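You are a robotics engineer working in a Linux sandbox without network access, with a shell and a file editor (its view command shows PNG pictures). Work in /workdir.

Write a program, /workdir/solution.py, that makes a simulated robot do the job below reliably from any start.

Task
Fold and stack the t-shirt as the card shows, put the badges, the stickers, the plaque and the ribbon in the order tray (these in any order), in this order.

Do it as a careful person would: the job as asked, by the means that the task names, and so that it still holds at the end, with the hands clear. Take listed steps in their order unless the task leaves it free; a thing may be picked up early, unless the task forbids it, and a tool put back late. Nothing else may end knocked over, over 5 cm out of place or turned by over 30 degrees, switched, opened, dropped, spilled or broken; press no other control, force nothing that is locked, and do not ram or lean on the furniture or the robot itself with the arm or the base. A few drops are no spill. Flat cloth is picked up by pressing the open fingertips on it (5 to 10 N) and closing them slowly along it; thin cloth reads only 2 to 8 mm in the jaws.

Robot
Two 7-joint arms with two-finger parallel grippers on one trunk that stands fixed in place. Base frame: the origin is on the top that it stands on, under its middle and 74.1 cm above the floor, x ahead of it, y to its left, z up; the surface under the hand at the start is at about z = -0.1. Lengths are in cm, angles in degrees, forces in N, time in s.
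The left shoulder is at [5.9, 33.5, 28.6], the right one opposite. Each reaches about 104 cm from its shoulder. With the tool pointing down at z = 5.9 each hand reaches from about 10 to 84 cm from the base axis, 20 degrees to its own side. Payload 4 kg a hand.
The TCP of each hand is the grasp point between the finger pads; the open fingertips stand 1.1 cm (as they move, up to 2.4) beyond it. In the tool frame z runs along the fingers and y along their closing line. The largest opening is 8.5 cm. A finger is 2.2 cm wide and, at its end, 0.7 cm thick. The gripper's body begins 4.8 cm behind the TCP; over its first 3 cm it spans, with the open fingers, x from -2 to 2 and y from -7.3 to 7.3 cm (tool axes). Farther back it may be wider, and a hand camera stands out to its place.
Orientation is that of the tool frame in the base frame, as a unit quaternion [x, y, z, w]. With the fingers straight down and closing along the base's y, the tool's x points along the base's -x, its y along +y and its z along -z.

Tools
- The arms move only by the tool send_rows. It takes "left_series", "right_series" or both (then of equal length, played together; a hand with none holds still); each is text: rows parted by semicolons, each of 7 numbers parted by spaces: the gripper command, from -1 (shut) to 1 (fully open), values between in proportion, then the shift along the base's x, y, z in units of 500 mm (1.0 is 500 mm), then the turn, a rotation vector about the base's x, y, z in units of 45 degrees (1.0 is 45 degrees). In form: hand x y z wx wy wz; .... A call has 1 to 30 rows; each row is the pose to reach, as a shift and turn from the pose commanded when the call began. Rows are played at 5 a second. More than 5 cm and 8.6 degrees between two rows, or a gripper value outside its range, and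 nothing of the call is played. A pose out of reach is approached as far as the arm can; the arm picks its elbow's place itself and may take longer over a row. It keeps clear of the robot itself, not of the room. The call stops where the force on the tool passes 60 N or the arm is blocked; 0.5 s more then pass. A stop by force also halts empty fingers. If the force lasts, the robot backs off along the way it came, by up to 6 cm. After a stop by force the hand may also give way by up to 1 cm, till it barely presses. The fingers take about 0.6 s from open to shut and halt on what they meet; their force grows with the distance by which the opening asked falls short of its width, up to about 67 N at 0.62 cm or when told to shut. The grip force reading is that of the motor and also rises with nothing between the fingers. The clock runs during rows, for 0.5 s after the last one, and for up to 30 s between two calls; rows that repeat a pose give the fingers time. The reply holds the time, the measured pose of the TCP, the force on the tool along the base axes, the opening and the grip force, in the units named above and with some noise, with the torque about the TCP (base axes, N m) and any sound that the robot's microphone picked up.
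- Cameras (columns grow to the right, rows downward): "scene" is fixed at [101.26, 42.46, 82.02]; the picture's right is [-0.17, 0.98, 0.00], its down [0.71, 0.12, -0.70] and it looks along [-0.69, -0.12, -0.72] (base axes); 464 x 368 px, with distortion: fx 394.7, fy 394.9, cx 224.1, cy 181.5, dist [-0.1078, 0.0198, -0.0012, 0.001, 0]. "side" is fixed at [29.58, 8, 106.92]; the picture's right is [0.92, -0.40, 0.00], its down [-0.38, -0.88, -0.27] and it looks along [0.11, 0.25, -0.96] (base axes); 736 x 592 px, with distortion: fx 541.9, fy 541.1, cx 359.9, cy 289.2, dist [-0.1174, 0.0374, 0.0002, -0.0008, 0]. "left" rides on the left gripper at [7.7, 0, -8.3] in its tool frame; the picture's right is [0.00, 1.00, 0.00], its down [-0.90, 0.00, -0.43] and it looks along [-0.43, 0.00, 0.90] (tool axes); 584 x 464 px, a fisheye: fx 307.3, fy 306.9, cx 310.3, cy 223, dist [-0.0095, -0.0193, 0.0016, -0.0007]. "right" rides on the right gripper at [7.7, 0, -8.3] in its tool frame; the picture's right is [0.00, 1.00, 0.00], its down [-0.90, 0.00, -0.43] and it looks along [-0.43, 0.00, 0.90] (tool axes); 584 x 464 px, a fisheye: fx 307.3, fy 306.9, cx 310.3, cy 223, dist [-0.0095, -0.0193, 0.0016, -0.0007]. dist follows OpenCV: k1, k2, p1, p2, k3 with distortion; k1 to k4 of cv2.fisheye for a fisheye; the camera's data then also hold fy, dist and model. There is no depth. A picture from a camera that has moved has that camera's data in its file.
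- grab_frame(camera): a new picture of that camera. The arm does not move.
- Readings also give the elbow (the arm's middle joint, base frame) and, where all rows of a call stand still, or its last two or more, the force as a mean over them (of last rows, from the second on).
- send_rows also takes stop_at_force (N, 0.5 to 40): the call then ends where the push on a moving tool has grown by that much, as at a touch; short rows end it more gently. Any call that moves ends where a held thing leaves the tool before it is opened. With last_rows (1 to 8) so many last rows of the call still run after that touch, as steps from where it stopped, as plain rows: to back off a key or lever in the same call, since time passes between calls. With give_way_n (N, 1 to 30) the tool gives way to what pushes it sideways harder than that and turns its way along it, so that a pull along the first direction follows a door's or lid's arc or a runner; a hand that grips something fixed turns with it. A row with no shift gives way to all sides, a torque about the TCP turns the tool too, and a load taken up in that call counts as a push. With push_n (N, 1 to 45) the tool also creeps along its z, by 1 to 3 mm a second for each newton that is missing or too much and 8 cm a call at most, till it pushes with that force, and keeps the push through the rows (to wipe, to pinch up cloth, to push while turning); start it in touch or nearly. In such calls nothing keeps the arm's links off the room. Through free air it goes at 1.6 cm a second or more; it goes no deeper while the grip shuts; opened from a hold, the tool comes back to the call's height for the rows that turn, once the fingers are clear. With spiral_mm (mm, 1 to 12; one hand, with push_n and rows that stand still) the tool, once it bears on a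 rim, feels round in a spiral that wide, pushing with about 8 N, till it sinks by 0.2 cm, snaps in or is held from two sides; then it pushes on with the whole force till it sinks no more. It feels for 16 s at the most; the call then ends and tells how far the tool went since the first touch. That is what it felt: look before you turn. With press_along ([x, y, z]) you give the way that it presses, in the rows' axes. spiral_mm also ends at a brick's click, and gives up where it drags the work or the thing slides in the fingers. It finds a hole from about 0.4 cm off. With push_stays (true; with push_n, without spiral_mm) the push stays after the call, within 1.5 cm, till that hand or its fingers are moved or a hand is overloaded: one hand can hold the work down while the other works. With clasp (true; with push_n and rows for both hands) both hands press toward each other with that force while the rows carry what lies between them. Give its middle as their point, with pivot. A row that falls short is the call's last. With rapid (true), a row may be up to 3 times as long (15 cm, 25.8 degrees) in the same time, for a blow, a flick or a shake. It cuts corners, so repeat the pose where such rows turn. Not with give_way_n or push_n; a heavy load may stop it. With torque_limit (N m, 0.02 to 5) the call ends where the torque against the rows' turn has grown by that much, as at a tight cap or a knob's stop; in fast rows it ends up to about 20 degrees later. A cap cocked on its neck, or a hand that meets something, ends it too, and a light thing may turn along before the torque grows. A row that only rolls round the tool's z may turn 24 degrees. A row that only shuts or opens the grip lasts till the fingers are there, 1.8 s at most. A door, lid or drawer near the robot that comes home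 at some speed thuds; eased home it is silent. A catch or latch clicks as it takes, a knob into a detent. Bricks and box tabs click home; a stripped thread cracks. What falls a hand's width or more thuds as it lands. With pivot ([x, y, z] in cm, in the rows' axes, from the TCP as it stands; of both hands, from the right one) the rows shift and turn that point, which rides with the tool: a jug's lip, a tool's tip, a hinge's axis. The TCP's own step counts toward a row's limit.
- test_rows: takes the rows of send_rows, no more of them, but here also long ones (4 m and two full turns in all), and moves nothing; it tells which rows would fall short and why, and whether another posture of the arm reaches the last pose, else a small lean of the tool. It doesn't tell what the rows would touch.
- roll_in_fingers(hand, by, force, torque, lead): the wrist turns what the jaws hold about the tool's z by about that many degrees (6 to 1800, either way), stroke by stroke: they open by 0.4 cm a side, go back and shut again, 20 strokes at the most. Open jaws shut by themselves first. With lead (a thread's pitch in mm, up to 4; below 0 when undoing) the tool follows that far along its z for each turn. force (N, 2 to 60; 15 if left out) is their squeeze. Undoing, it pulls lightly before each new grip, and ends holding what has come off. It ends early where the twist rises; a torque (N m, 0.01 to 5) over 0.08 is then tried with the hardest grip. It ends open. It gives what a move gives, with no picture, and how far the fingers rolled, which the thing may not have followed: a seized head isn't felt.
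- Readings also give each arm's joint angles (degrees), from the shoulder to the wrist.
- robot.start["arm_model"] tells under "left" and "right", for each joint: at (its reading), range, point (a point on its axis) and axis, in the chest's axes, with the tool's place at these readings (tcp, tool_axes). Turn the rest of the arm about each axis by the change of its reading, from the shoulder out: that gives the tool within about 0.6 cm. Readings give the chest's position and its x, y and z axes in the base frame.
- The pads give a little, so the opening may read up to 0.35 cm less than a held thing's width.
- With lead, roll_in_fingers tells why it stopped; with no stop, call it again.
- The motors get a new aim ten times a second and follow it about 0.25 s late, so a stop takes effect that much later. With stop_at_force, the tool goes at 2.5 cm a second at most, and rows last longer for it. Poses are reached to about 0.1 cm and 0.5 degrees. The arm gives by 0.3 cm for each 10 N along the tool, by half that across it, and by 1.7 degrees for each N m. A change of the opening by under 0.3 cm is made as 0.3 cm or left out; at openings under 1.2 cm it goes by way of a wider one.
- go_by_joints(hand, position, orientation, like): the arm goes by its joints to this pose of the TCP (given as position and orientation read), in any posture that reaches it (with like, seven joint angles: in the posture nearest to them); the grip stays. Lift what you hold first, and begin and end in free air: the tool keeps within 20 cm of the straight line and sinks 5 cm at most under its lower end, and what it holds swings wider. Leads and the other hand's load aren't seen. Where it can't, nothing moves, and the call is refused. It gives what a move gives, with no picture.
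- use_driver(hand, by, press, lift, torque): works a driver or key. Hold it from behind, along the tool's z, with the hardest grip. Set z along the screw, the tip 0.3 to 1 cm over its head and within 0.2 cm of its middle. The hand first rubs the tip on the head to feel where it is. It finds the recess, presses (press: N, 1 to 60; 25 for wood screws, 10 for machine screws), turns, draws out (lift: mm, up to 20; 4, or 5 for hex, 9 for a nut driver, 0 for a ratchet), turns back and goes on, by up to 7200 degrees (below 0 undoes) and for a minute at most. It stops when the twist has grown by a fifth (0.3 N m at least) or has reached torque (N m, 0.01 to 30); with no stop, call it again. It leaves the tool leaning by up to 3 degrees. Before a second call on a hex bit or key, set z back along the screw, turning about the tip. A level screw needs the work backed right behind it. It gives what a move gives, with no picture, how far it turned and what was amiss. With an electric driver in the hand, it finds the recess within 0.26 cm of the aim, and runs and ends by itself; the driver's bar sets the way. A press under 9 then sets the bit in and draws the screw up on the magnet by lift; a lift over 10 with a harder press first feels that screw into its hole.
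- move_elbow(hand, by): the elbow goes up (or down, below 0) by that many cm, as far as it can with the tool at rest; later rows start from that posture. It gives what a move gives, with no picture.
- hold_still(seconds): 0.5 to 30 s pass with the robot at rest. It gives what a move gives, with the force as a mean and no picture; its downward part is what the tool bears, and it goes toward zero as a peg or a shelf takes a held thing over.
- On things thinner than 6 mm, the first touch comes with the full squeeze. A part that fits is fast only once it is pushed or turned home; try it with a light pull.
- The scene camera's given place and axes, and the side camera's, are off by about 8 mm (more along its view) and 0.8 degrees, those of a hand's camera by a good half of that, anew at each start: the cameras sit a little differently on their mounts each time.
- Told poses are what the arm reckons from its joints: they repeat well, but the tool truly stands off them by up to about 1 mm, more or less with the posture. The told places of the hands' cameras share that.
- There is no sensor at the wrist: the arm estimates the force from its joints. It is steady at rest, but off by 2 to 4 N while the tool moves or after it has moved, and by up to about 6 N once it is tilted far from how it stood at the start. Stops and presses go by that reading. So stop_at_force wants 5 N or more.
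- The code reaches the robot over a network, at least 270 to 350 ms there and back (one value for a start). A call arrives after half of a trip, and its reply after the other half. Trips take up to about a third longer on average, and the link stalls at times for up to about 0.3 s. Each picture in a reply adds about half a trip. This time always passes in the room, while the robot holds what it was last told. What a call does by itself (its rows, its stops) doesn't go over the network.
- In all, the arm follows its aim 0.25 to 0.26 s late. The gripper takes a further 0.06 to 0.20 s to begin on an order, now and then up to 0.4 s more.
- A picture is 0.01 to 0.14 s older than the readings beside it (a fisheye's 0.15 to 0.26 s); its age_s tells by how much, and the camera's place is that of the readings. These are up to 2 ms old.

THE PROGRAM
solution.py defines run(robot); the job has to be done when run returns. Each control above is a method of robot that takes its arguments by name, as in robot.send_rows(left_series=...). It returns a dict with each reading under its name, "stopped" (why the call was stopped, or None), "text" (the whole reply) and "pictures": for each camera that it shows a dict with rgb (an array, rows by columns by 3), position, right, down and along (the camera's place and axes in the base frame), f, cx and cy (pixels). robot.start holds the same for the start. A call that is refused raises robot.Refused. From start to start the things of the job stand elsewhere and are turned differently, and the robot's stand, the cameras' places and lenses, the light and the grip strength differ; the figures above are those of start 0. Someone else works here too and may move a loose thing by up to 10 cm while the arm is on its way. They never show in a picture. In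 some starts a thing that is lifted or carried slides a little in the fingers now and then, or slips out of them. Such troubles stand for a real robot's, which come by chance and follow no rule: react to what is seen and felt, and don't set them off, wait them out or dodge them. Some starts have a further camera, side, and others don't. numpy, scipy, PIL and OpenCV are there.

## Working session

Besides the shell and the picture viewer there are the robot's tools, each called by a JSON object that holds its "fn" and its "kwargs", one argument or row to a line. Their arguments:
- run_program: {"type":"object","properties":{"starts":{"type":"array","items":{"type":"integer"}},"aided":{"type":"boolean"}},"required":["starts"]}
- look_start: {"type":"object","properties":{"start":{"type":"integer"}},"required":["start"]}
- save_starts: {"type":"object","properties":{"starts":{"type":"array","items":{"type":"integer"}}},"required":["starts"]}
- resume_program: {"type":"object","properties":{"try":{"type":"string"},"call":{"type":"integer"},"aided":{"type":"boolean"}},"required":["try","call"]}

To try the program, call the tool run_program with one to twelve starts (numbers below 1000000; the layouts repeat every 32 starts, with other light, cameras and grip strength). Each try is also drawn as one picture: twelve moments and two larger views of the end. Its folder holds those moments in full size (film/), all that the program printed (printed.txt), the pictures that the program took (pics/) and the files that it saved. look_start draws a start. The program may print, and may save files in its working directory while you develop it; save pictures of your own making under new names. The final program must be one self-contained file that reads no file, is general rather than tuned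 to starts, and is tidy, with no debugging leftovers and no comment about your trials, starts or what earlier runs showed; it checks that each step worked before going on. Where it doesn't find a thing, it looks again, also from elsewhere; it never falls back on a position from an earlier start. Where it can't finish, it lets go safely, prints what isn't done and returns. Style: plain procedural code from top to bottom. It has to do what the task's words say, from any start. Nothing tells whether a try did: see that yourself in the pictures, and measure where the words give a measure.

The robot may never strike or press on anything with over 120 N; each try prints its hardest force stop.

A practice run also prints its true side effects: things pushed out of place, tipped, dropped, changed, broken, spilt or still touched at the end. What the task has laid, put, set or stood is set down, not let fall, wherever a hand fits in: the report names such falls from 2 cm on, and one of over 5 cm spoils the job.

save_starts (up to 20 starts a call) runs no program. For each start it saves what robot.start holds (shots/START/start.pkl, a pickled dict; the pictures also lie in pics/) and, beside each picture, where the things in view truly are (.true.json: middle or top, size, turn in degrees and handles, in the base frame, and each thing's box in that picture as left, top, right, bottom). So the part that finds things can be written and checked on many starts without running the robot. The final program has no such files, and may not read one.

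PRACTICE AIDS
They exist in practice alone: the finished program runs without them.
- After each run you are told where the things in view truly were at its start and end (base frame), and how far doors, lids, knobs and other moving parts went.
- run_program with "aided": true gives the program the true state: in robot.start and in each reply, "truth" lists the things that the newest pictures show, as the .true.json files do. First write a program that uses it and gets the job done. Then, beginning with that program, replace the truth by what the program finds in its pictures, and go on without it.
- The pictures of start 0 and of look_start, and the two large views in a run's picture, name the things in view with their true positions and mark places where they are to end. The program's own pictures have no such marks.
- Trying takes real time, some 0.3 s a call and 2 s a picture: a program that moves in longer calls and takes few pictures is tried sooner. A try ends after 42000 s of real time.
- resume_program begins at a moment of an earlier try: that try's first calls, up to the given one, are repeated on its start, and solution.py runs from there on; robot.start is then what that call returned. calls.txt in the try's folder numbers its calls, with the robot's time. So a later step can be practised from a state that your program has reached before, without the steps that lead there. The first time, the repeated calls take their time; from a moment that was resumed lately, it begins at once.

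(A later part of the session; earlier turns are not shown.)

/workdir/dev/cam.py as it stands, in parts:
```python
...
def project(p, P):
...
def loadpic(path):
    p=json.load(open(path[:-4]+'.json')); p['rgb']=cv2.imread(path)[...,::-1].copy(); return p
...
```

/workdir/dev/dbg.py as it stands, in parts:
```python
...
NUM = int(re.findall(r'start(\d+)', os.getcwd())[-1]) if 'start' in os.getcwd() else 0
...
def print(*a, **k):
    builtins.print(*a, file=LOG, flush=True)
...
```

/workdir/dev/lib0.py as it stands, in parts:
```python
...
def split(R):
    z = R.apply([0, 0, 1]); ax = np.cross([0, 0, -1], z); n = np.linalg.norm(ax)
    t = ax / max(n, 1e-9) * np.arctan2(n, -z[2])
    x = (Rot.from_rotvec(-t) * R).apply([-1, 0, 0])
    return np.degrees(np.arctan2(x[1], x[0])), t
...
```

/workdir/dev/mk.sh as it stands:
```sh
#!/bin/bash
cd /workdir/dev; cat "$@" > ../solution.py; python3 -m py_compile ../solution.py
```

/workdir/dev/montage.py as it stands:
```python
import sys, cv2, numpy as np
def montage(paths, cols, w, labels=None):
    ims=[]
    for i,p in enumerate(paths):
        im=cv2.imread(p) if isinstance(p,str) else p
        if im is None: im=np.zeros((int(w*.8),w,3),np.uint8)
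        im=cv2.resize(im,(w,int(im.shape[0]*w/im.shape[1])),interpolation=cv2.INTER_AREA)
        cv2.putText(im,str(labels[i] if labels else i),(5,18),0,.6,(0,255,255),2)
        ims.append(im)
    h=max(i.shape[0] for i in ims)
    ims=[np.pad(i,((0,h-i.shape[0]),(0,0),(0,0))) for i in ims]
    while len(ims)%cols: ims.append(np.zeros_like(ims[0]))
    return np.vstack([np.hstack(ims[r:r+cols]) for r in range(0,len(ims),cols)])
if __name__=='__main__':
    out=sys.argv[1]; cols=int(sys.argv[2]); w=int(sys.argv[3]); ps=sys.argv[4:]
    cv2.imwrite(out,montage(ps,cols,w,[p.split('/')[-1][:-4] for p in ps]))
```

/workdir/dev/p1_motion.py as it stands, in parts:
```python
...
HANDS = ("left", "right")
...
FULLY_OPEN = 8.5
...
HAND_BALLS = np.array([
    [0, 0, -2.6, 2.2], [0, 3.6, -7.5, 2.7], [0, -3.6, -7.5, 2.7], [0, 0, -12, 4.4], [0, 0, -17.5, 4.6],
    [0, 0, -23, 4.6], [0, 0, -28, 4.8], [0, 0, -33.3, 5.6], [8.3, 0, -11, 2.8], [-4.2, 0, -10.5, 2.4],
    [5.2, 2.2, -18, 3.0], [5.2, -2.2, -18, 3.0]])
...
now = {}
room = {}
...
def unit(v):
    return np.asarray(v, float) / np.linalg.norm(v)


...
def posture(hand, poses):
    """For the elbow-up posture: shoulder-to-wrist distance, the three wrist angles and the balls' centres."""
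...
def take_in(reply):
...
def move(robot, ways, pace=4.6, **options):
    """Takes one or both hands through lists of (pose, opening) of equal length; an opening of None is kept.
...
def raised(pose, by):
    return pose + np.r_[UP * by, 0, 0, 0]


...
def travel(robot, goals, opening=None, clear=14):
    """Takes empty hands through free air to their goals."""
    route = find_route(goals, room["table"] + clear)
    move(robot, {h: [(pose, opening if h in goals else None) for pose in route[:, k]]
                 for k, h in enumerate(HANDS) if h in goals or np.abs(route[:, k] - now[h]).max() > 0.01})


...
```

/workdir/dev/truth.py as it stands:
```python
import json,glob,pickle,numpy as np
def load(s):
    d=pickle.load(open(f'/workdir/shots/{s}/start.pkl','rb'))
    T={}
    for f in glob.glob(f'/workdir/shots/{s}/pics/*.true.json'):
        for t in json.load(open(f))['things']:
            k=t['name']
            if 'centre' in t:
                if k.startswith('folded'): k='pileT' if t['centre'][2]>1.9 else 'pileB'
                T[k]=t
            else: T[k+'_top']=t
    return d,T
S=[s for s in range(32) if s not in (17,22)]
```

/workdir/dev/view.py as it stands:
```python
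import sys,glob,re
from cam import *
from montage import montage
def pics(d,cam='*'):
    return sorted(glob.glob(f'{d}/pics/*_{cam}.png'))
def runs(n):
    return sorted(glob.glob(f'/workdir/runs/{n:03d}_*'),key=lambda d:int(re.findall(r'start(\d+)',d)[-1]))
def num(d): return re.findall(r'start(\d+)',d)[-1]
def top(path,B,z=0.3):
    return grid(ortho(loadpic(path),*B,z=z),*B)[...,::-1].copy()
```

```bash
cd /workdir; for d in $(ls -d runs/009_* | sort -t t -k3 -n); do echo "$d: $(grep TROUBLE $d/log.txt | cut -c1-330)"; done; cat runs/009_start11/log.txt | cut -c1-200
```

```text
runs/009_start11: [908s t=124.3] TROUBLE an arm fell short of its goal l: [ 35.   56.   30.  180.4 -24.8  -0.2] Fz-0.6 w4.97 g0 r: [ 15.  -27.   25.6 154.5   1.8 -12.8] Fz-0.8 w0.38 g23 
runs/009_start43: [630s t=102.1] TROUBLE stopped in row 11 (left hand): the arm was blocked (arm near the other arm); the commanded pose is now the measured one l: [ 39.9  34.2  16.7 234.3   0.2   0.4] Fz0.4 w6.12 g0 r: [ 19.9  17.   30.  164.5  -3.1  -5.5] Fz-0.6 w5.87 g0 stopped in row 11 (left hand): the arm was blocked (arm near the other arm
runs/009_start75: [531s t=63.8] TROUBLE an arm fell short of its goal l: [ 60.6  12.5   0.3 305.7  -0.5   0.3] Fz1.2 w0.24 g78 r: [ 15.3   1.8  36.  254.9   0.2  -0.4] Fz1.0 w3.04 g0 
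runs/009_start107: [539s t=66.7] TROUBLE an arm fell short of its goal l: [ 30.8  28.4   4.7 126.3  28.7  -9.3] Fz0.8 w0.21 g30 r: [ 53.2   6.8   1.7 306.   -3.1 -20.8] Fz1.0 w0.24 g30 
runs/009_start139: [518s t=64.5] TROUBLE an arm fell short of its goal l: [ 31.6  26.4   1.4 126.   25.1  -9.1] Fz0.7 w1.99 g0 r: [ 34.5 -11.   36.  217.3   0.1  -0.2] Fz-0.5 w3.04 g0 
runs/009_start171: [1014s t=155.2] TROUBLE an arm fell short of its goal l: [ 35.   56.   30.  179.9 -25.   -0.2] Fz-0.5 w7.4 g0 r: [ 15.2 -26.7  25.6 156.9   1.7 -11.9] Fz-0.9 w0.41 g9 
runs/009_start203: [568s t=73.3] TROUBLE an arm fell short of its goal l: [ 18.6  17.    9.2 125.9  11.8   8.8] Fz0.6 w2.54 g0 r: [ 37.2  -5.1   5.2 305.8   0.    0.3] Fz1.1 w2.54 g0 
runs/009_start235: [527s t=76.8] TROUBLE an arm fell short of its goal l: [ 60.9  12.    0.5 305.5  -0.9   0.2] Fz-0.5 w0.0 g51 r: [ 33.3 -26.9  36.1 192.5  -0.    0.3] Fz0.0 w2.47 g0 
runs/009_start267: [1101s t=160.7] TROUBLE an arm fell short of its goal l: [ 35.   56.   30.1 180.5 -25.2  -0.2] Fz-0.7 w4.91 g0 r: [ 15.2 -26.9  25.5 155.5   1.8 -12.3] Fz-0.9 w0.44 g57 
runs/009_start299: [542s t=66.7] TROUBLE an arm fell short of its goal l: [ 31.   27.1   1.8 126.   25.   -9.7] Fz0.2 w2.0 g0 r: [ 52.4   6.    1.  328.7  -5.6 -19.1] Fz1.7 w1.96 g0 
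runs/009_start331: [1017s t=155.6] TROUBLE an arm fell short of its goal l: [ 35.   55.9  30.1 179.9 -24.7  -0.1] Fz1.0 w4.99 g0 r: [ 15.  -28.1  25.6 153.1   1.6 -13.4] Fz-1.8 w0.19 g46 
runs/009_start363: [614s t=81.2] TROUBLE an arm fell short of its goal l: [ 31.2  26.6   2.3 126.1  24.9  -9.5] Fz-0.9 w2.01 g0 r: [ 29.2  -5.4  22.  320.2   0.3  -0.2] Fz-0.4 w2.57 g0 
lay1 1.226055302032926 {'left': 0, 'right': 1}
[89s t=11.7] taken l: [ 23.2  -6.4   2.  240.7  -0.3   0.1] Fz-1.5 w0.28 g7 r: [ 36.3 -15.4   2.  231.2   0.   -0.1] Fz-1.0 w0.38 g6 
    elbows [array([-11.8,  -5.8,  -3.1]), array([ 1.3, -2.3, -0.1])]
[197s t=18.5] laid l: [ 18.5  22.    0.9 184.9  14.   15.8] Fz1.3 w0.28 g7 r: [ 18.5 -14.    0.8 175.5  -6.8   7.8] Fz0.2 w0.38 g6 
[234s t=21.4] let go l: [ 17.6  22.   11.8 185.1  13.5  15.8] Fz0.0 w2.97 g0 r: [ 17.6 -14.   11.9 175.5  -6.7   7.7] Fz-0.2 w3.01 g0 
[239s t=24.4] lay1 l: [ 31.4  44.7  22.  205.1   0.    0.4] Fz-1.0 w8.47 g0 r: [ 29.9   4.   31.8 180.1  -0.3 -12.4] Fz0.1 w8.47 g0 
    [[43.1, 24.2, 0.9], [47.0, -7.0, 0.3], [18.9, -15.3, 0.7], [23.6, 24.5, 0.1]] neck [30.6, 5.3, 0.6] open 0.62 top 3.7
lay2 1.147171731353937 {'left': 0, 'right': 1}
[268s t=32.2] taken l: [ 41.3  22.5   2.1 276.6  -0.2  -0. ] Fz-2.0 w0.49 g2 r: [ 44.8  -5.8   2.  277.2  -0.4  -0.4] Fz-0.7 w0.28 g8 
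    elbows [array([ 3.3,  9.6, -1.7]), array([ 4.3, -5.9, -0.9])]
[324s t=37.5] hung l: [ 36.   44.7  42.5 216.2  11.5 -28.9] Fz0.6 w0.28 g23 r: [ 14.1  28.9  42.5 215.9  21.2  -3.5] Fz-0.3 w0.28 g8 
    [[36.7, 45.3, 43.3], [12.9, 28.0, 42.3], [13.2, 24.2, 8.6], [42.8, 45.5, 9.1]] neck [24.3, 37.2, 1.7] open 0.16 top 44.0
[377s t=43.1] laid l: [ 60.4  11.1   1.1 216.1   2.7 -16.5] Fz0.1 w0.28 g23 r: [ 38.5  -4.7   0.8 216.4  12.1   9.1] Fz-1.1 w0.28 g8 
[398s t=46.4] let go l: [ 61.2   9.9  12.  216.1   2.7 -16.5] Fz-1.1 w1.96 g0 r: [ 39.4  -6.   11.8 216.4  12.    9. ] Fz-2.1 w1.99 g0 
[402s t=49.9] lay2 l: [ 40.9  59.8  22.  217.2  -0.2  -0.2] Fz-1.4 w8.5 g0 r: [ 36.5  16.3  31.9 239.6  11.2  -6.4] Fz-0.4 w8.5 g0 
    [[62.0, 11.0, 1.6], [37.8, -6.8, 1.0], [18.3, 17.5, 0.5], [46.4, 37.2, 0.1]] neck [25.3, 36.2, 0.1] open 0.92 top 3.3
side cost 0.4 {'left': 0, 'right': 1}
[435s t=56.9] taken l: [ 44.5  35.5   1.  306.   -0.1  -0.1] Fz-0.1 w0.49 g22 r: [ 59.4  11.1   1.  306.   -0.1  -0.2] Fz-1.4 w0.32 g7 
    elbows [array([-0.3, 14.9, -3.9]), array([ 4.3, -4.8, -1.9])]
[478s t=59.4] side held l: [ 34.6  28.1   0.9 306.   -4.4   5.6] Fz6.4 w0.49 g23 r: [ 53.    6.5   1.  306.1 -16.5  -2.6] Fz0.4 w0.32 g7 
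[537s t=62.9] let go l: [ 32.   26.3  11.7 306.2  -4.2   5.6] Fz-3.2 w1.96 g0 r: [ 50.5   4.6  12.  306.  -16.3  -2.7] Fz-1.7 w1.99 g0 
[545s t=65.4] side l: [ 23.9  54.5  22.1 319.9  -0.6   0.1] Fz-1.2 w8.5 g0 r: [ 39.7  16.1  28.  300.    9.7   5.5] Fz0.3 w8.5 g0 
    [[51.9, 3.6, 1.6], [37.6, -6.9, 0.9], [18.3, 17.5, 0.5], [34.9, 28.4, 1.0]] neck [24.6, 35.9, 0.1] open 0.69 top 3.3
side cost 0.9 {'left': 0, 'right': 1}
[598s t=76.0] taken l: [ 20.5  18.8   1.3 125.7  12.2   9.2] Fz-1.8 w0.45 g23 r: [ 38.3  -4.5   0.9 126.1   0.1   0.1] Fz-1.5 w0.32 g3 
    elbows [array([-7.6, -7.5, -1.7]), array([-0.6,  0.7,  0. ])]
[628s t=78.4] side held l: [ 28.6  24.6   0.9 126.3   1.8  10.4] Fz3.5 w0.45 g23 r: [ 45.2   0.6   0.8 125.7  -0.   -0.3] Fz1.3 w0.32 g3 
[657s t=82.2] let go l: [ 31.1  26.3  11.9 126.3   1.7  10.3] Fz-1.4 w2.03 g0 r: [ 47.6   2.4  11.7 125.7   0.   -0.4] Fz0.3 w2.03 g0 
[660s t=85.2] side l: [ 36.3  22.   28.  119.7 -10.1  -5.8] Fz-0.3 w8.47 g0 r: [ 48.9 -23.5  22.  102.3   0.1   0.3] Fz0.4 w8.5 g0 
    [[51.9, 3.6, 1.7], [47.0, -0.2, 1.7], [27.5, 23.9, 0.9], [35.2, 28.6, 1.0]] neck [24.7, 35.9, 0.1] open 0.5 top 4.2
hem cost 4.5 {'left': 0, 'right': 1}
[689s t=93.7] taken l: [ 54.2   8.    1.5 238.5 -29.2   9.4] Fz-1.6 w0.38 g23 r: [ 43.   -0.2   1.1 193.5   1.9  -7.5] Fz-0.9 w0.49 g23 
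    elbows [array([ -2.1, -14.3,  -4.8]), array([ 1.2, -1.1, -0.1])]
[754s t=98.9] hem held l: [ 32.6  37.8   2.  238.6 -32.5  19.3] Fz0.2 w0.38 g23 r: [ 21.4  29.6   1.6 193.5   5.6   9.4] Fz3.0 w0.49 g22 
[792s t=102.1] let go l: [ 30.8  40.2  12.9 238.9 -32.4  19.2] Fz-1.3 w1.99 g0 r: [ 19.5  32.   12.4 193.4   5.5   9.3] Fz-1.6 w1.96 g0 
[796s t=104.5] hem l: [ 22.6  65.   22.  242.1  -0.1   0.1] Fz-1.4 w8.5 g0 r: [ 28.   27.1  20.3 180.3  -0.1  -8.3] Fz-0.9 w8.47 g0 
    [[25.8, 39.6, 0.2], [20.8, 35.8, 0.1], [27.1, 24.1, 0.9], [35.4, 29.5, 0.9]] neck [24.8, 36.2, 0.1] open 0.28 top 3.6
transfer (np.float64(0.20071373456790126), array([[ 27.1,  33.5,   0. , 396. ,   4.4,  -6.1],
       [ 30.6,  28.7,  12. , 396. ,   0. ,   0. ],
       [ 32.9,  25.4,  26. , 296.6,   6.7,   3.4],
       [ 23.9,  -8.1,  26. , 197.2,   0. ,   0. ],
       [  2.9, -52.2,  25. ,  97.9,   4.1, -29.7],
       [  2.9, -52.2,  21.5,  97.9,   4.1, -29.7],
       [ 14.8, -50.6,  13.5,  97.9,   7.4,   1. ],
       [ 19.8, -49.9,   6.5,  97.9,  -6.2,  44.6],
       [ 20.8, -49.7,   5.2,  97.9,  -6.2,  44.6]]))
[820s t=114.9] taken l: [ 35.   56.   30.  180.4 -24.8  -0.2] Fz-0.7 w4.97 g0 r: [ 27.   33.5   2.1 396.2   4.5  -6. ] Fz-1.0 w0.49 g12 
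    elbows [array([ 3.9, -2.8, -0.4]), array([ 9.3, -2.2, -3.3])]
[864s t=119.0] hung l: [ 35.   56.   30.  180.4 -24.8  -0.2] Fz-0.9 w4.97 g0 r: [ 33.   25.5  26.1 296.5   6.6   3.3] Fz-1.8 w0.45 g23 
    [[36.2, 27.0, 23.0], [36.0, 27.6, 22.0], [31.5, 31.3, 15.0], [34.4, 23.6, 13.2]] neck [32.9, 25.7, 25.8] open 0.13 top 28.6
[908s t=124.3] TROUBLE an arm fell short of its goal l: [ 35.   56.   30.  180.4 -24.8  -0.2] Fz-0.6 w4.97 g0 r: [ 15.  -27.   25.6 154.5   1.8 -12.8] Fz-0.8 w0.38 g23 
```

```bash
cd /workdir/dev; ls ../runs/009_start11/pics | tr '\n' ' '; cat > v1.py <<'E'
from view import *
def handpics(d): return [p for p in pics(d) if re.search('left|right',p.split('/')[-1]) and '/000_' not in p]
def rot(path,C,ang,half=27,res=.16,z=.4):
    p=loadpic(path); v=np.array([np.cos(np.radians(ang)),np.sin(np.radians(ang)),0]); u=np.cross(v,[0,0,1])
    a=np.arange(-half,half,res); P=np.array([C[0],C[1],z])+(-a)[:,None,None]*v+a[None,:,None]*u
    U,V=project(p,P); im=cv2.remap(p['rgb'],U.astype('f'),V.astype('f'),cv2.INTER_LINEAR)[...,::-1].copy()
    for s in (-9.25,9.25): cv2.line(im,(int((s+half)/res),0),(int((s+half)/res),8),(0,255,255),1); cv2.line(im,(int((s+half)/res),len(a)-8),(int((s+half)/res),len(a)),(0,255,255),1)
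    return im
E
python3 - <<'E'
from v1 import *
R=runs(9)
cv2.imwrite('a.png',montage([rot(handpics(d)[1],(38,19),126) for d in R],4,337,[num(d) for d in R]))
E
```

```text
000_left.json 000_left.png 000_right.json 000_right.png 000_scene.json 000_scene.png 000_side.json 000_side.png 010_right.json 010_right.png 016_scene.json 016_scene.png 022_right.json 022_right.png 030_right.json 030_right.png 039_left.json 039_left.png 048_right.json 048_right.png 054_left.json 054_left.png 
```

View /workdir/dev/a.png

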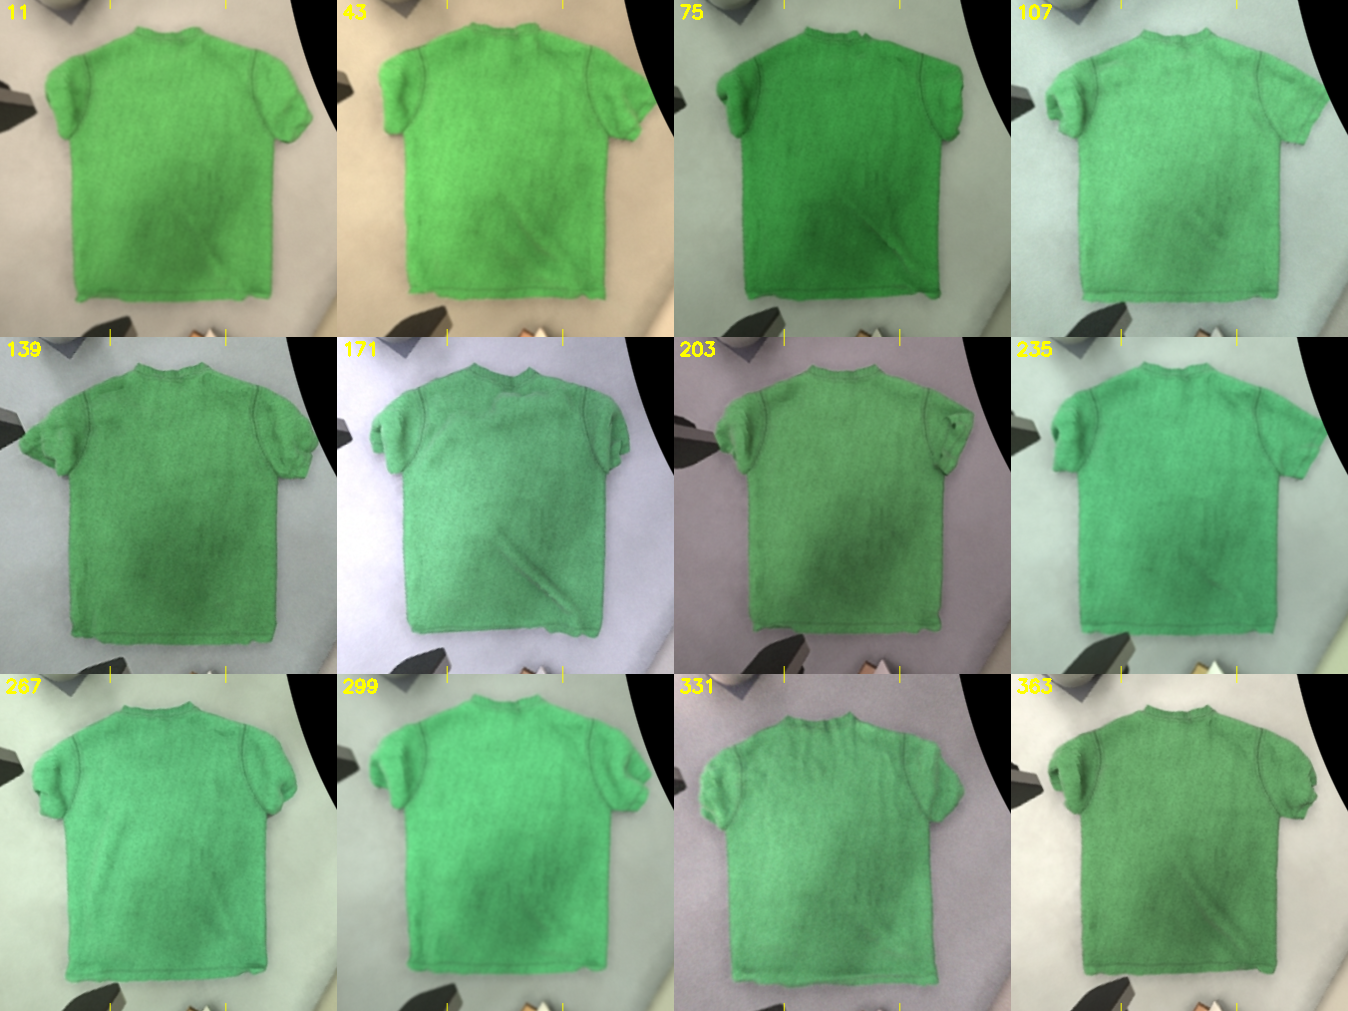

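```bash
cd /workdir/dev; python3 - <<'E'
from v1 import *
ims=[];lab=[]
for s in (11,171,267,331):
    d=f'/workdir/runs/009_start{s}'; H=handpics(d)
    sel=H[2:-1]
    if s==11: sel=[H[1],H[2],H[2],H[3],H[4]]
    for p in sel: ims.append(rot(p,(38,19),126,25,.18)); lab.append(s)
cv2.imwrite('a.png',montage(ims,5,278,lab))
cv2.imwrite('b.png',montage([handpics(f'/workdir/runs/009_start{s}')[-1] for s in (11,171,267,331)],2,584))
E
for s in 75 107 139 203 235 299 363; do tail -4 ../runs/009_start$s/log.txt | cut -c1-180; echo; done
```

```text
side cost 0.2 {'left': 0}
[498s t=61.5] taken l: [ 61.1  12.5   0.2 305.7  -0.5   0.4] Fz7.0 w2.12 g1 r: [ 15.3   1.8  36.  254.9   0.2  -0.4] Fz0.9 w3.04 g0 
    elbows [array([ 5.4, 13.4, -5.4]), array([ 7.1, -1. , -0.7])]
[531s t=63.8] TROUBLE an arm fell short of its goal l: [ 60.6  12.5   0.3 305.7  -0.5   0.3] Fz1.2 w0.24 g78 r: [ 15.3   1.8  36.  254.9   0.2  -0.4] Fz1.0 w3.04 g0 

side cost 0.9 {'left': 0, 'right': 1}
[485s t=63.2] taken l: [ 48.   40.9   1.  125.6   0.2  -0.2] Fz-2.3 w0.21 g30 r: [ 59.6  11.4   1.  306.   -0.1  -0.1] Fz0.6 w0.24 g30 
    elbows [array([ -1.9,  28.9, -25.7]), array([ 5. , -5.7, -3. ])]
[539s t=66.7] TROUBLE an arm fell short of its goal l: [ 30.8  28.4   4.7 126.3  28.7  -9.3] Fz0.8 w0.21 g30 r: [ 53.2   6.8   1.7 306.   -3.1 -20.8] Fz1.0 w0.24 g30 

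[454s t=59.6] taken l: [ 46.8  37.4   1.  126.3   0.   -0. ] Fz0.8 w0.4 g6 r: [ 34.5 -11.   36.  217.3   0.   -0.1] Fz-0.9 w3.04 g0 
    elbows [array([  0.5,  29.4, -25.8]), array([ 1.4, -1.8,  0. ])]
[494s t=62.6] side held l: [ 32.7  27.1   1.  125.9  25.6  -9.4] Fz4.0 w0.4 g6 r: [ 34.5 -11.1  36.  217.3   0.   -0.1] Fz-0.7 w3.04 g0 
[518s t=64.5] TROUBLE an arm fell short of its goal l: [ 31.6  26.4   1.4 126.   25.1  -9.1] Fz0.7 w1.99 g0 r: [ 34.5 -11.   36.  217.3   0.1  -0.2] Fz-0.5 w3.04 g0 

[564s t=68.5] side l: [ 36.4  22.1  28.  119.9  -9.8  -5.7] Fz-0.6 w8.5 g0 r: [ 49.  -23.4  22.  282.9  -0.2  -0. ] Fz0.9 w8.5 g0 
    [[49.7, 3.1, 2.1], [37.5, -6.8, 0.8], [16.6, 16.1, 0.1], [31.2, 31.2, 1.1]] neck [25.7, 36.3, 0.2] open 0.72 top 3.1
side cost 0.9 {'left': 0, 'right': 1}
[568s t=73.3] TROUBLE an arm fell short of its goal l: [ 18.6  17.    9.2 125.9  11.8   8.8] Fz0.6 w2.54 g0 r: [ 37.2  -5.1   5.2 305.8   0.    0.3] Fz1.1 w2.54 g0 

side cost 0.4 {'left': 0}
[525s t=75.3] taken l: [ 61.5  12.3   0.  305.6  -0.5   0. ] Fz3.5 w1.82 g0 r: [ 33.3 -26.9  36.1 192.5  -0.    0.3] Fz0.0 w2.47 g0 
    elbows [array([ 5.5, 13.6, -5.7]), array([-0.1,  0.4, -0. ])]
[527s t=76.8] TROUBLE an arm fell short of its goal l: [ 60.9  12.    0.5 305.5  -0.9   0.2] Fz-0.5 w0.0 g51 r: [ 33.3 -26.9  36.1 192.5  -0.    0.3] Fz0.0 w2.47 g0 

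[455s t=60.7] taken l: [ 47.8  39.3   1.  126.1   0.1   0.5] Fz-0.6 w0.21 g62 r: [ 60.4  11.8   1.1 328.4  -3.6  -6.3] Fz-0.1 w0.37 g7 
    elbows [array([ -0.8,  28.9, -25.3]), array([ 4.3, -4.5, -1.7])]
[506s t=64.4] side held l: [ 31.   27.1   1.8 126.   25.   -9.7] Fz1.1 w0.21 g62 r: [ 52.9   6.3   1.1 328.7  -5.6 -19.1] Fz3.0 w0.23 g61 
[542s t=66.7] TROUBLE an arm fell short of its goal l: [ 31.   27.1   1.8 126.   25.   -9.7] Fz0.2 w2.0 g0 r: [ 52.4   6.    1.  328.7  -5.6 -19.1] Fz1.7 w1.96 g0 

[603s t=75.4] taken l: [ 48.5  39.2   1.  126.1   0.1  -0.1] Fz-1.4 w0.0 g68 r: [ 29.2  -5.4  22.  320.2   0.3  -0.2] Fz-0.5 w2.57 g0 
    elbows [array([ -0.7,  28.8, -25.3]), array([11.8, -7.2, -2.8])]
[612s t=79.7] side held l: [ 31.1  26.6   2.3 125.8  25.2  -9.4] Fz-0.3 w0.0 g67 r: [ 29.2  -5.4  22.  320.2   0.3  -0.2] Fz-0.4 w2.57 g0 
[614s t=81.2] TROUBLE an arm fell short of its goal l: [ 31.2  26.6   2.3 126.1  24.9  -9.5] Fz-0.9 w2.01 g0 r: [ 29.2  -5.4  22.  320.2   0.3  -0.2] Fz-0.4 w2.57 g0 
```

View /workdir/dev/a.png

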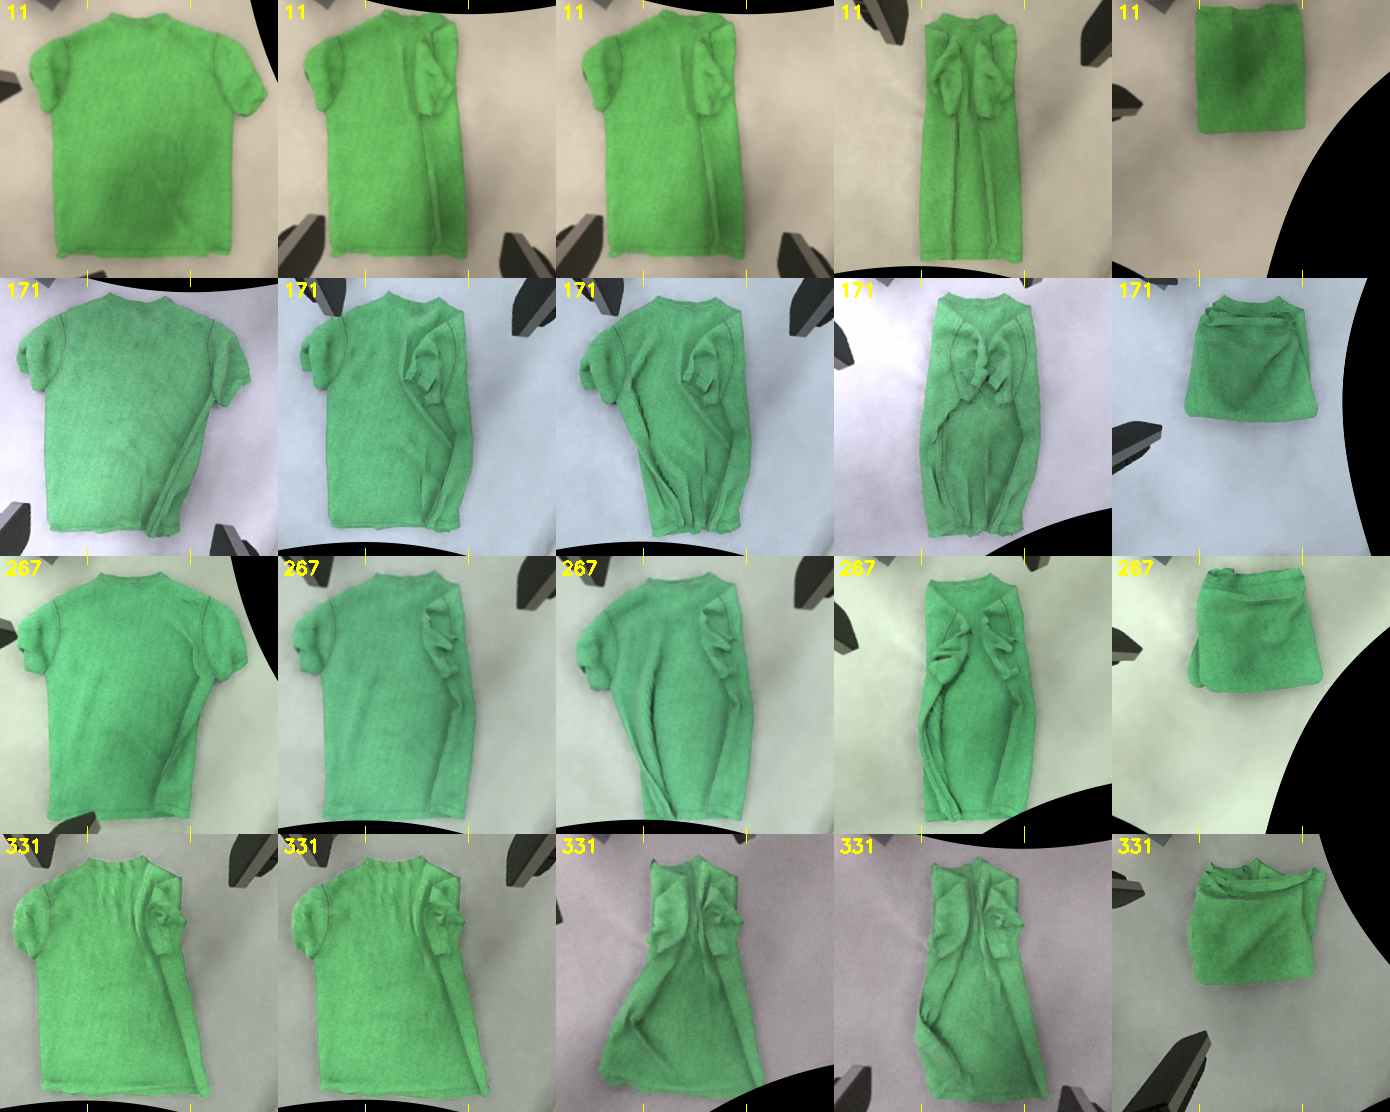

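View /workdir/dev/b.png

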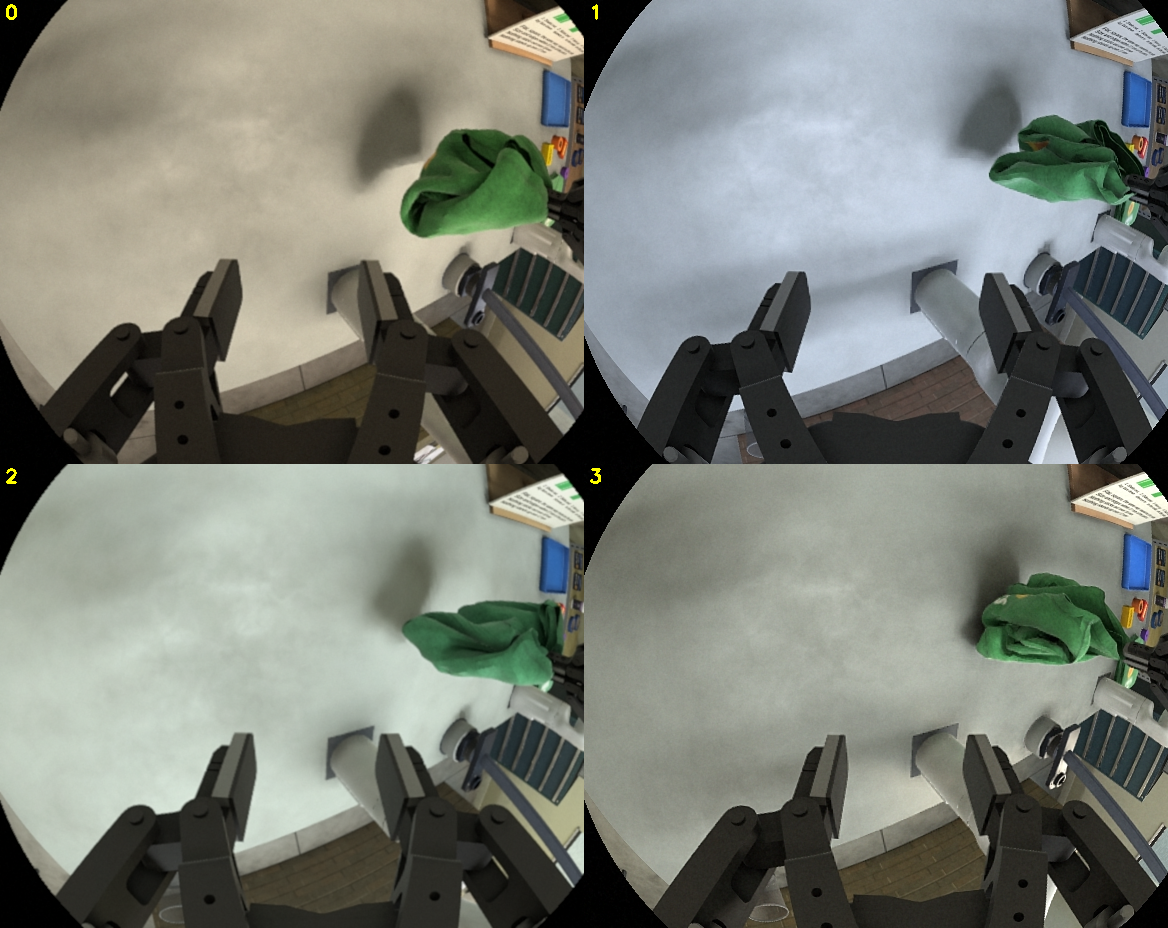

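```bash
cd /workdir/dev
python3 - <<'E'
from truth import *
np.set_printoptions(precision=1,suppress=True,linewidth=200)
d,T=load(11)
for h in ('left','right'):
    m=d['arm_model'][h]
    print(h,{k:v for k,v in m.items() if k!='joints'})
    for j in m['joints']: print('  ',j)
print(T['pileT'])
for s in S:
    d,T=load(s); t=T['pileT']; c=np.array(t['corners'])[:,:2]; ce=np.array(t['centre'][:2])
    L=[np.linalg.norm(c[i]-c[(i+1)%4]) for i in range(4)]; i=int(np.argmin(L)); v=ce-(c[i]+c[(i+1)%4])/2
    sh=T.get('green t-shirt',{})
    print(s,'pile',ce,'dir %.0f'%np.degrees(np.arctan2(v[1],v[0])),np.array(L),'dL %.0f dR %.0f'%(np.linalg.norm(ce-[6,33]),np.linalg.norm(ce-[6,-33])),'heap',sh.get('centre'),'tray',T['order tray']['centre'][:2] if 'order tray' in T else None, 'j7',d['left_joint angles'][6],d['right_joint angles'][6],'side' in d['pictures'])
E
```

```text
left {'at': [34.82, 43.5, -5.1, 44.2, 3.56, 92.36, 141.64], 'range': [[-175.0, 175.0], [-126.0, 126.0], [-175.0, 175.0], [2.0, 145.0], [-175.0, 175.0], [-117.0, 117.0], [-175.0, 175.0]], 'point': [[6.0, 33.0, -12.83], [6.31, 33.44, 0.0], [18.56, 25.69, 15.26], [30.05, 16.93, 30.56], [45.98, 3.5, 31.48], [54.26, -3.09, 31.92], [54.27, -3.1, 15.18]], 'axis': [[0.0, 0.0, -1.0], [0.5711, 0.8209, 0.0], [0.5651, -0.3931, 0.7253], [0.6218, 0.7808, -0.0612], [0.7832, -0.6204, 0.042], [0.6209, 0.7839, 0.0009], [0.0012, 0.0002, -1.0]], 'slides': [False, False, False, False, False, False, False], 'tcp': [54.29, -3.09, 0.97], 'tool_axes': [[-1.0, 0.0004, -0.0012], [0.0004, 1.0, 0.0002], [0.0012, 0.0002, -1.0]]}Traceback (most recent call last):
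  File "<stdin>", line 7, in <module>
KeyError: 'joints'
```

```bash
cd /workdir/dev; python3 - <<'E'
from truth import *
np.set_printoptions(precision=1,suppress=True,linewidth=200)
d,T=load(11)
print(d['arm_model']['right'])
print(T['pileT'])
for s in S:
    d,T=load(s); t=T['pileT']; c=np.array(t['corners'])[:,:2]; ce=np.array(t['centre'][:2])
    L=[np.linalg.norm(c[i]-c[(i+1)%4]) for i in range(4)]; i=int(np.argmin(L)); v=ce-(c[i]+c[(i+1)%4])/2
    sh=T.get('green t-shirt',{})
    print(s,'pile',ce,'dir %.0f'%np.degrees(np.arctan2(v[1],v[0])),np.array(L),'dL %.0f dR %.0f'%(np.linalg.norm(ce-[6,33]),np.linalg.norm(ce-[6,-33])),'heap',sh.get('centre',[0,0])[:2],'tray',T['order tray']['centre'][:2] if 'order tray' in T else None,'side' in d['pictures'])
E
```

```text
{'at': [16.56, 18.04, 49.8, 98.53, -14.54, 70.16, -143.15], 'range': [[-175.0, 175.0], [-126.0, 126.0], [-175.0, 175.0], [2.0, 145.0], [-175.0, 175.0], [-117.0, 117.0], [-175.0, 175.0]], 'point': [[6.0, -33.0, -12.83], [6.15, -33.52, 0.0], [12.58, -32.27, 20.01], [19.15, -29.89, 39.86], [35.17, -41.11, 32.65], [43.16, -47.08, 29.06], [43.18, -47.07, 12.31]], 'axis': [[0.0, 0.0, 1.0], [-0.2851, 0.9585, 0.0], [-0.2968, -0.0883, -0.9508], [0.5121, 0.8258, -0.2365], [-0.7531, 0.564, 0.3388], [0.5994, 0.8005, -0.0002], [-0.0004, 0.0006, 1.0]], 'slides': [False, False, False, False, False, False, False], 'tcp': [43.18, -47.08, -1.89], 'tool_axes': [[-1.0, -0.0005, -0.0004], [-0.0005, 1.0, -0.0006], [0.0004, -0.0006, -1.0]]}
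{'name': 'folded green t-shirt', 'centre': [13.1, -50.8, 3.0], 'corners': [[1.0, -45.5, 3.0], [2.8, -59.3, 3.0], [23.0, -58.8, 3.6], [20.6, -40.5, 3.7]], 'top_z': 4.0, 'box': [30, -49, 81, 7]}
0 pile [57.1 21.8] dir 135 [13.9 20.3 18.5 20.3] dL 52 dR 75 heap [19.3, 19.2] tray [33.2, 52.4] True
1 pile [ 33.5 -53.8] dir 54 [13.8 20.3 18.5 20.3] dL 91 dR 34 heap [29.1, -14.9] tray [61.4, -33.7] True
2 pile [ 32.6 -54.6] dir 45 [13.9 20.2 18.6 20.2] dL 92 dR 34 heap [28.9, -10.1] tray None True
3 pile [ 31.  -50.5] dir 49 [14.  20.2 18.5 20.3] dL 87 dR 31 heap [30.7, -11.9] tray None True
4 pile [ 36.1 -48.9] dir 54 [13.9 20.3 18.5 20.3] dL 87 dR 34 heap [25.9, -9.2] tray [55.4, -17.9] True
5 pile [ 31.  -50.7] dir 45 [13.9 20.3 18.5 20.2] dL 87 dR 31 heap [29.4, -12.2] tray [64.1, -31.4] True
6 pile [ 32.8 -55.8] dir 44 [13.9 20.3 18.5 20.4] dL 93 dR 35 heap [29.8, -18.4] tray [60.3, -35.5] True
7 pile [ 29.3 -52.4] dir 44 [13.9 20.3 18.5 20.2] dL 89 dR 30 heap [25.5, -11.7] tray [52.6, -26.4] True
8 pile [ 36.4 -62.3] dir 45 [20.2 18.5 20.2 13.9] dL 100 dR 42 heap [32.3, -27.6] tray None True
9 pile [ 28.2 -47.9] dir 46 [13.9 20.3 18.6 20.3] dL 84 dR 27 heap [18.6, -3.4] tray [53.8, -18.9] True
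10 pile [ 36.8 -63.1] dir 39 [13.9 20.2 18.5 20.2] dL 101 dR 43 heap [33.6, -21.6] tray [62.3, -36.1] True
11 pile [ 13.1 -50.8] dir 8 [13.9 20.2 18.5 20.2] dL 84 dR 19 heap [29.7, -10.0] tray [49.3, -44.0] True
12 pile [ 34.2 -50.9] dir 48 [13.9 20.3 18.5 20.3] dL 89 dR 33 heap [22.8, -1.8] tray [62.2, -22.7] True
13 pile [ 29.9 -47.2] dir 47 [13.9 20.2 18.6 20.2] dL 84 dR 28 heap [20.7, -1.1] tray [59.6, -29.9] True
14 pile [ 31.5 -53.8] dir 51 [13.9 20.3 18.6 20.3] dL 90 dR 33 heap [26.5, -11.5] tray [57.0, -26.9] True
15 pile [ 43.  -52.7] dir 53 [13.8 20.2 18.6 20.3] dL 93 dR 42 heap [22.8, -12.8] tray [63.1, -22.7] True
16 pile [ 35.6 -59.1] dir 43 [13.9 20.3 18.5 20.3] dL 97 dR 39 heap [34.4, -19.9] tray None True
18 pile [  2.7 -61.3] dir -0 [13.9 20.3 18.5 20.3] dL 94 dR 28 heap [26.5, -27.5] tray [43.7, -60.9] True
19 pile [ 44.2 -62.7] dir 46 [13.9 20.3 18.5 20.2] dL 103 dR 48 heap [38.0, -21.8] tray None True
20 pile [ 41.5 -56.8] dir 49 [13.8 20.1 18.5 20.3] dL 97 dR 43 heap [32.0, -17.9] tray [59.0, -27.1] True
21 pile [ 48.3 -58.9] dir 54 [13.9 20.2 18.5 20.2] dL 101 dR 50 heap [32.7, -23.8] tray None True
23 pile [ 32.7 -54.7] dir 47 [13.9 20.3 18.5 20.3] dL 92 dR 34 heap [17.3, -16.9] tray None True
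24 pile [ 40.9 -60.1] dir 45 [13.9 20.4 18.5 20.3] dL 99 dR 44 heap [29.7, -20.7] tray None True
25 pile [  6.8 -52.7] dir 4 [13.9 20.2 18.4 20.2] dL 86 dR 20 heap [30.9, -13.2] tray [44.2, -52.2] True
26 pile [59.1 30. ] dir 142 [13.9 20.2 18.5 20.2] dL 53 dR 82 heap [24.1, 11.9] tray [33.4, 53.3] True
27 pile [ 34.5 -53.5] dir 56 [13.8 20.3 18.6 20.4] dL 91 dR 35 heap [24.2, -7.6] tray [56.3, -29.2] True
28 pile [ 24.4 -50.1] dir 48 [13.9 20.3 18.5 20.3] dL 85 dR 25 heap [15.8, -13.0] tray [52.4, -27.7] True
29 pile [ 33.1 -55.3] dir 44 [13.9 20.3 18.5 20.2] dL 92 dR 35 heap [23.4, -7.9] tray [60.6, -28.6] True
30 pile [ 33.3 -56.6] dir 51 [13.8 20.4 18.6 20.3] dL 94 dR 36 heap [33.3, -19.9] tray [65.0, -34.2] True
31 pile [ 40.1 -57.9] dir 49 [13.9 20.3 18.6 20.3] dL 97 dR 42 heap [31.9, -22.7] tray [68.3, -31.4] True
```

```bash
cd /workdir/dev; cat > e7.py <<'E'
import pickle
def run(robot):
    take_in(robot.start); now['opening'] = {h: FULLY_OPEN for h in HANDS}
    k = NUM // 32
    room['table'] = 0
    room['card'] = (np.array([55.5, -19, 0]), unit([-1, -.08, 0]), 20); room['wall'] = (np.array([70, 0, 0]), np.array([-1, 0, 0]))
    D = []
    def note(tag, h):
        r = now['reply']; D.append((tag, h, {a: b for a, b in r.items() if a != 'pictures'}))
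        print(tag, r['time'], now[h], np.array(r[h + '_joint angles']), np.array(r[h + '_elbow']) - posture(h, now[h])[4][len(HAND_BALLS) + 3])
        pickle.dump(D, open('data.pkl', 'wb'))
    def go(h, p, tag=''):
        try: move(robot, {h: [(np.array(p, float), None)]})
        except Trouble as e: print('TROUBLE', e, now['reply']['text'][:400])
        note(tag, h)
    h = HANDS[k % 2]; s = 1 if h == 'left' else -1
    note('start', h)
    travel(robot, {'left': np.array([45, 40, 25, 180, 0, 0.]), 'right': np.array([40, -48, 25, 180, 0, 0.])}); note('home', h)
    home = now[h].copy()
    for i in range(3): go(h, home, 'still')
    for y in (150, 120, 90, 60, 90, 120, 150, 180, 210, 240, 270, 300, 180): go(h, np.r_[home[:3], y, 0, 0], 'yaw')
    for i in range(2):
        for d in ([0, 20 * s, 0], [-15, 20 * s, 0], [-15, 20 * s, -12], [0, 0, -12], [0, 0, 0]): go(h, home + np.r_[d, 0, 0, 0], 'shift')
    for d in ([20, 0], [0, 0], [-20, 0], [0, 0], [0, -20], [0, 0]): go(h, home + np.r_[0, 0, 0, 0, d], 'lean')
    for by in (20, -10, 3, 30):
        r = take_in(robot.move_elbow(hand=h, by=by)); note(f'elbow {by}', h); print(r['text'][:200].replace('\n', ' | '))
        go(h, home, 'still'); go(h, raised(home, 4), 'up'); go(h, home, 'down')
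    r = now['reply']; like = list(r[h + '_joint angles']); like[2] = 0; like[4] = 0
    r = take_in(robot.go_by_joints(hand=h, position=r[h + '_position'], orientation=r[h + '_orientation'], like=like)); note('joints', h); print(r['text'][:300].replace('\n', ' | '))
    like[2] = 40
    r = take_in(robot.go_by_joints(hand=h, position=r[h + '_position'], orientation=r[h + '_orientation'], like=like)); note('joints40', h)
    go(h, home, 'still'); go(h, raised(home, 4), 'up'); go(h, home, 'down')
    for ser in ('1 0 0 0.1 0 0 0; 1 0 0 0.2 0 0 1', '1 0 0 0.1 0 0 0; 1 0 0 1.2 0 0 0', f'1 -0.6 0 0 0 0 0; 1 -0.7 {-0.8*s} 0 0 0 0', '1 0 0 0 0 0 3; 1 0 0 0 0 0 4.5'):
        t0 = time.time(); r = robot.test_rows(**{h + '_series': ser}); print(ser, round(time.time() - t0, 1), {a: b for a, b in r.items() if a not in ('pictures', 'truth')})
    go(h, home, 'still'); print(now['reply']['text'])
E
./mk.sh p1_motion.py dbg.py e7.py
```

```text
(no output)
```

{"fn": "run_program", "kwargs": {
  "starts": [11,43],
  "aided": true
}}

```text
start 11: the program ran to its end; ended at 93 s after 59 calls; force stops 0; side effects: none; picture: runs/010_start11/film.png
truly, at the start (base frame, cm): green t-shirt middle [29.7, -10.0, 3.2], its own corners (two of the hem, then the upper outer ends) [[22.7, -13.8, 0.1], [28.9, -10.0, 0.1], [38.3, -16.9, 0.1], [21.5, -5.4, 0.1]], the middle of its top edge [38.2, -8.6, 0.5], 20% lying open; badges middle [31.2, -39.1, 1.4], turned 3.0 degrees; order tray top [49.3, -44.0, 0.4], turned -87.0 degrees; stickers middle [35.2, -47.8, 1.5], turned -79.0 degrees; plaque middle [33.4, -57.1, 1.0], turned -25.0 degrees; ribbon middle [23.8, -64.1, 1.3], turned -82.0 degrees; order tray middle [49.3, -44.0, 1.4], turned -87.0 degrees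; folded green t-shirt middle [13.1, -50.8, 3.0]; folded green t-shirt middle [13.5, -50.1, 1.0]
truly, at the end (base frame, cm): green t-shirt middle [29.7, -10.0, 3.2], its own corners (two of the hem, then the upper outer ends) [[22.7, -13.8, 0.1], [28.9, -10.0, 0.1], [38.3, -16.9, 0.1], [21.5, -5.4, 0.1]], the middle of its top edge [38.2, -8.6, 0.5], 20% lying open; badges middle [31.2, -39.1, 1.4], turned 3.0 degrees; order tray top [49.3, -44.0, 0.4], turned -87.0 degrees; stickers middle [35.2, -47.8, 1.5], turned -79.0 degrees; plaque middle [33.4, -57.1, 1.0], turned -25.0 degrees; ribbon middle [23.8, -64.1, 1.3], turned -82.0 degrees; order tray middle [49.3, -44.0, 1.4], turned -87.0 degrees; folded green t-shirt middle [13.1, -50.8, 3.0]; folded green t-shirt middle [13.5, -50.1, 1.0]

start 43: the program ran to its end; ended at 93 s after 59 calls; force stops 0; side effects: none; picture: runs/010_start43/film.png
truly, at the start (base frame, cm): green t-shirt middle [29.7, -10.0, 3.2], its own corners (two of the hem, then the upper outer ends) [[22.7, -13.8, 0.1], [28.9, -10.0, 0.1], [38.3, -16.9, 0.1], [21.5, -5.4, 0.1]], the middle of its top edge [38.2, -8.6, 0.5], 20% lying open; badges middle [31.3, -39.1, 1.4], turned 3.0 degrees; order tray top [49.4, -43.9, 0.4], turned -87.0 degrees; stickers middle [35.2, -47.8, 1.5], turned -79.0 degrees; plaque middle [33.4, -57.0, 1.0], turned -25.0 degrees; ribbon middle [23.9, -64.1, 1.3], turned -82.0 degrees; order tray middle [49.4, -43.9, 1.4], turned -87.0 degrees; folded green t-shirt middle [13.1, -50.7, 3.0]; folded green t-shirt middle [13.6, -50.1, 1.0]
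truly, at the end (base frame, cm): green t-shirt middle [29.7, -10.0, 3.2], its own corners (two of the hem, then the upper outer ends) [[22.7, -13.8, 0.1], [28.9, -10.0, 0.1], [38.3, -16.9, 0.1], [21.5, -5.4, 0.1]], the middle of its top edge [38.2, -8.6, 0.5], 20% lying open; badges middle [31.3, -39.1, 1.4], turned 3.0 degrees; order tray top [49.4, -43.9, 0.4], turned -87.0 degrees; stickers middle [35.2, -47.8, 1.5], turned -79.0 degrees; plaque middle [33.4, -57.0, 1.0], turned -25.0 degrees; ribbon middle [23.9, -64.1, 1.3], turned -82.0 degrees; order tray middle [49.4, -43.9, 1.4], turned -87.0 degrees; folded green t-shirt middle [13.1, -50.7, 3.0]; folded green t-shirt middle [13.6, -50.1, 1.0]
```

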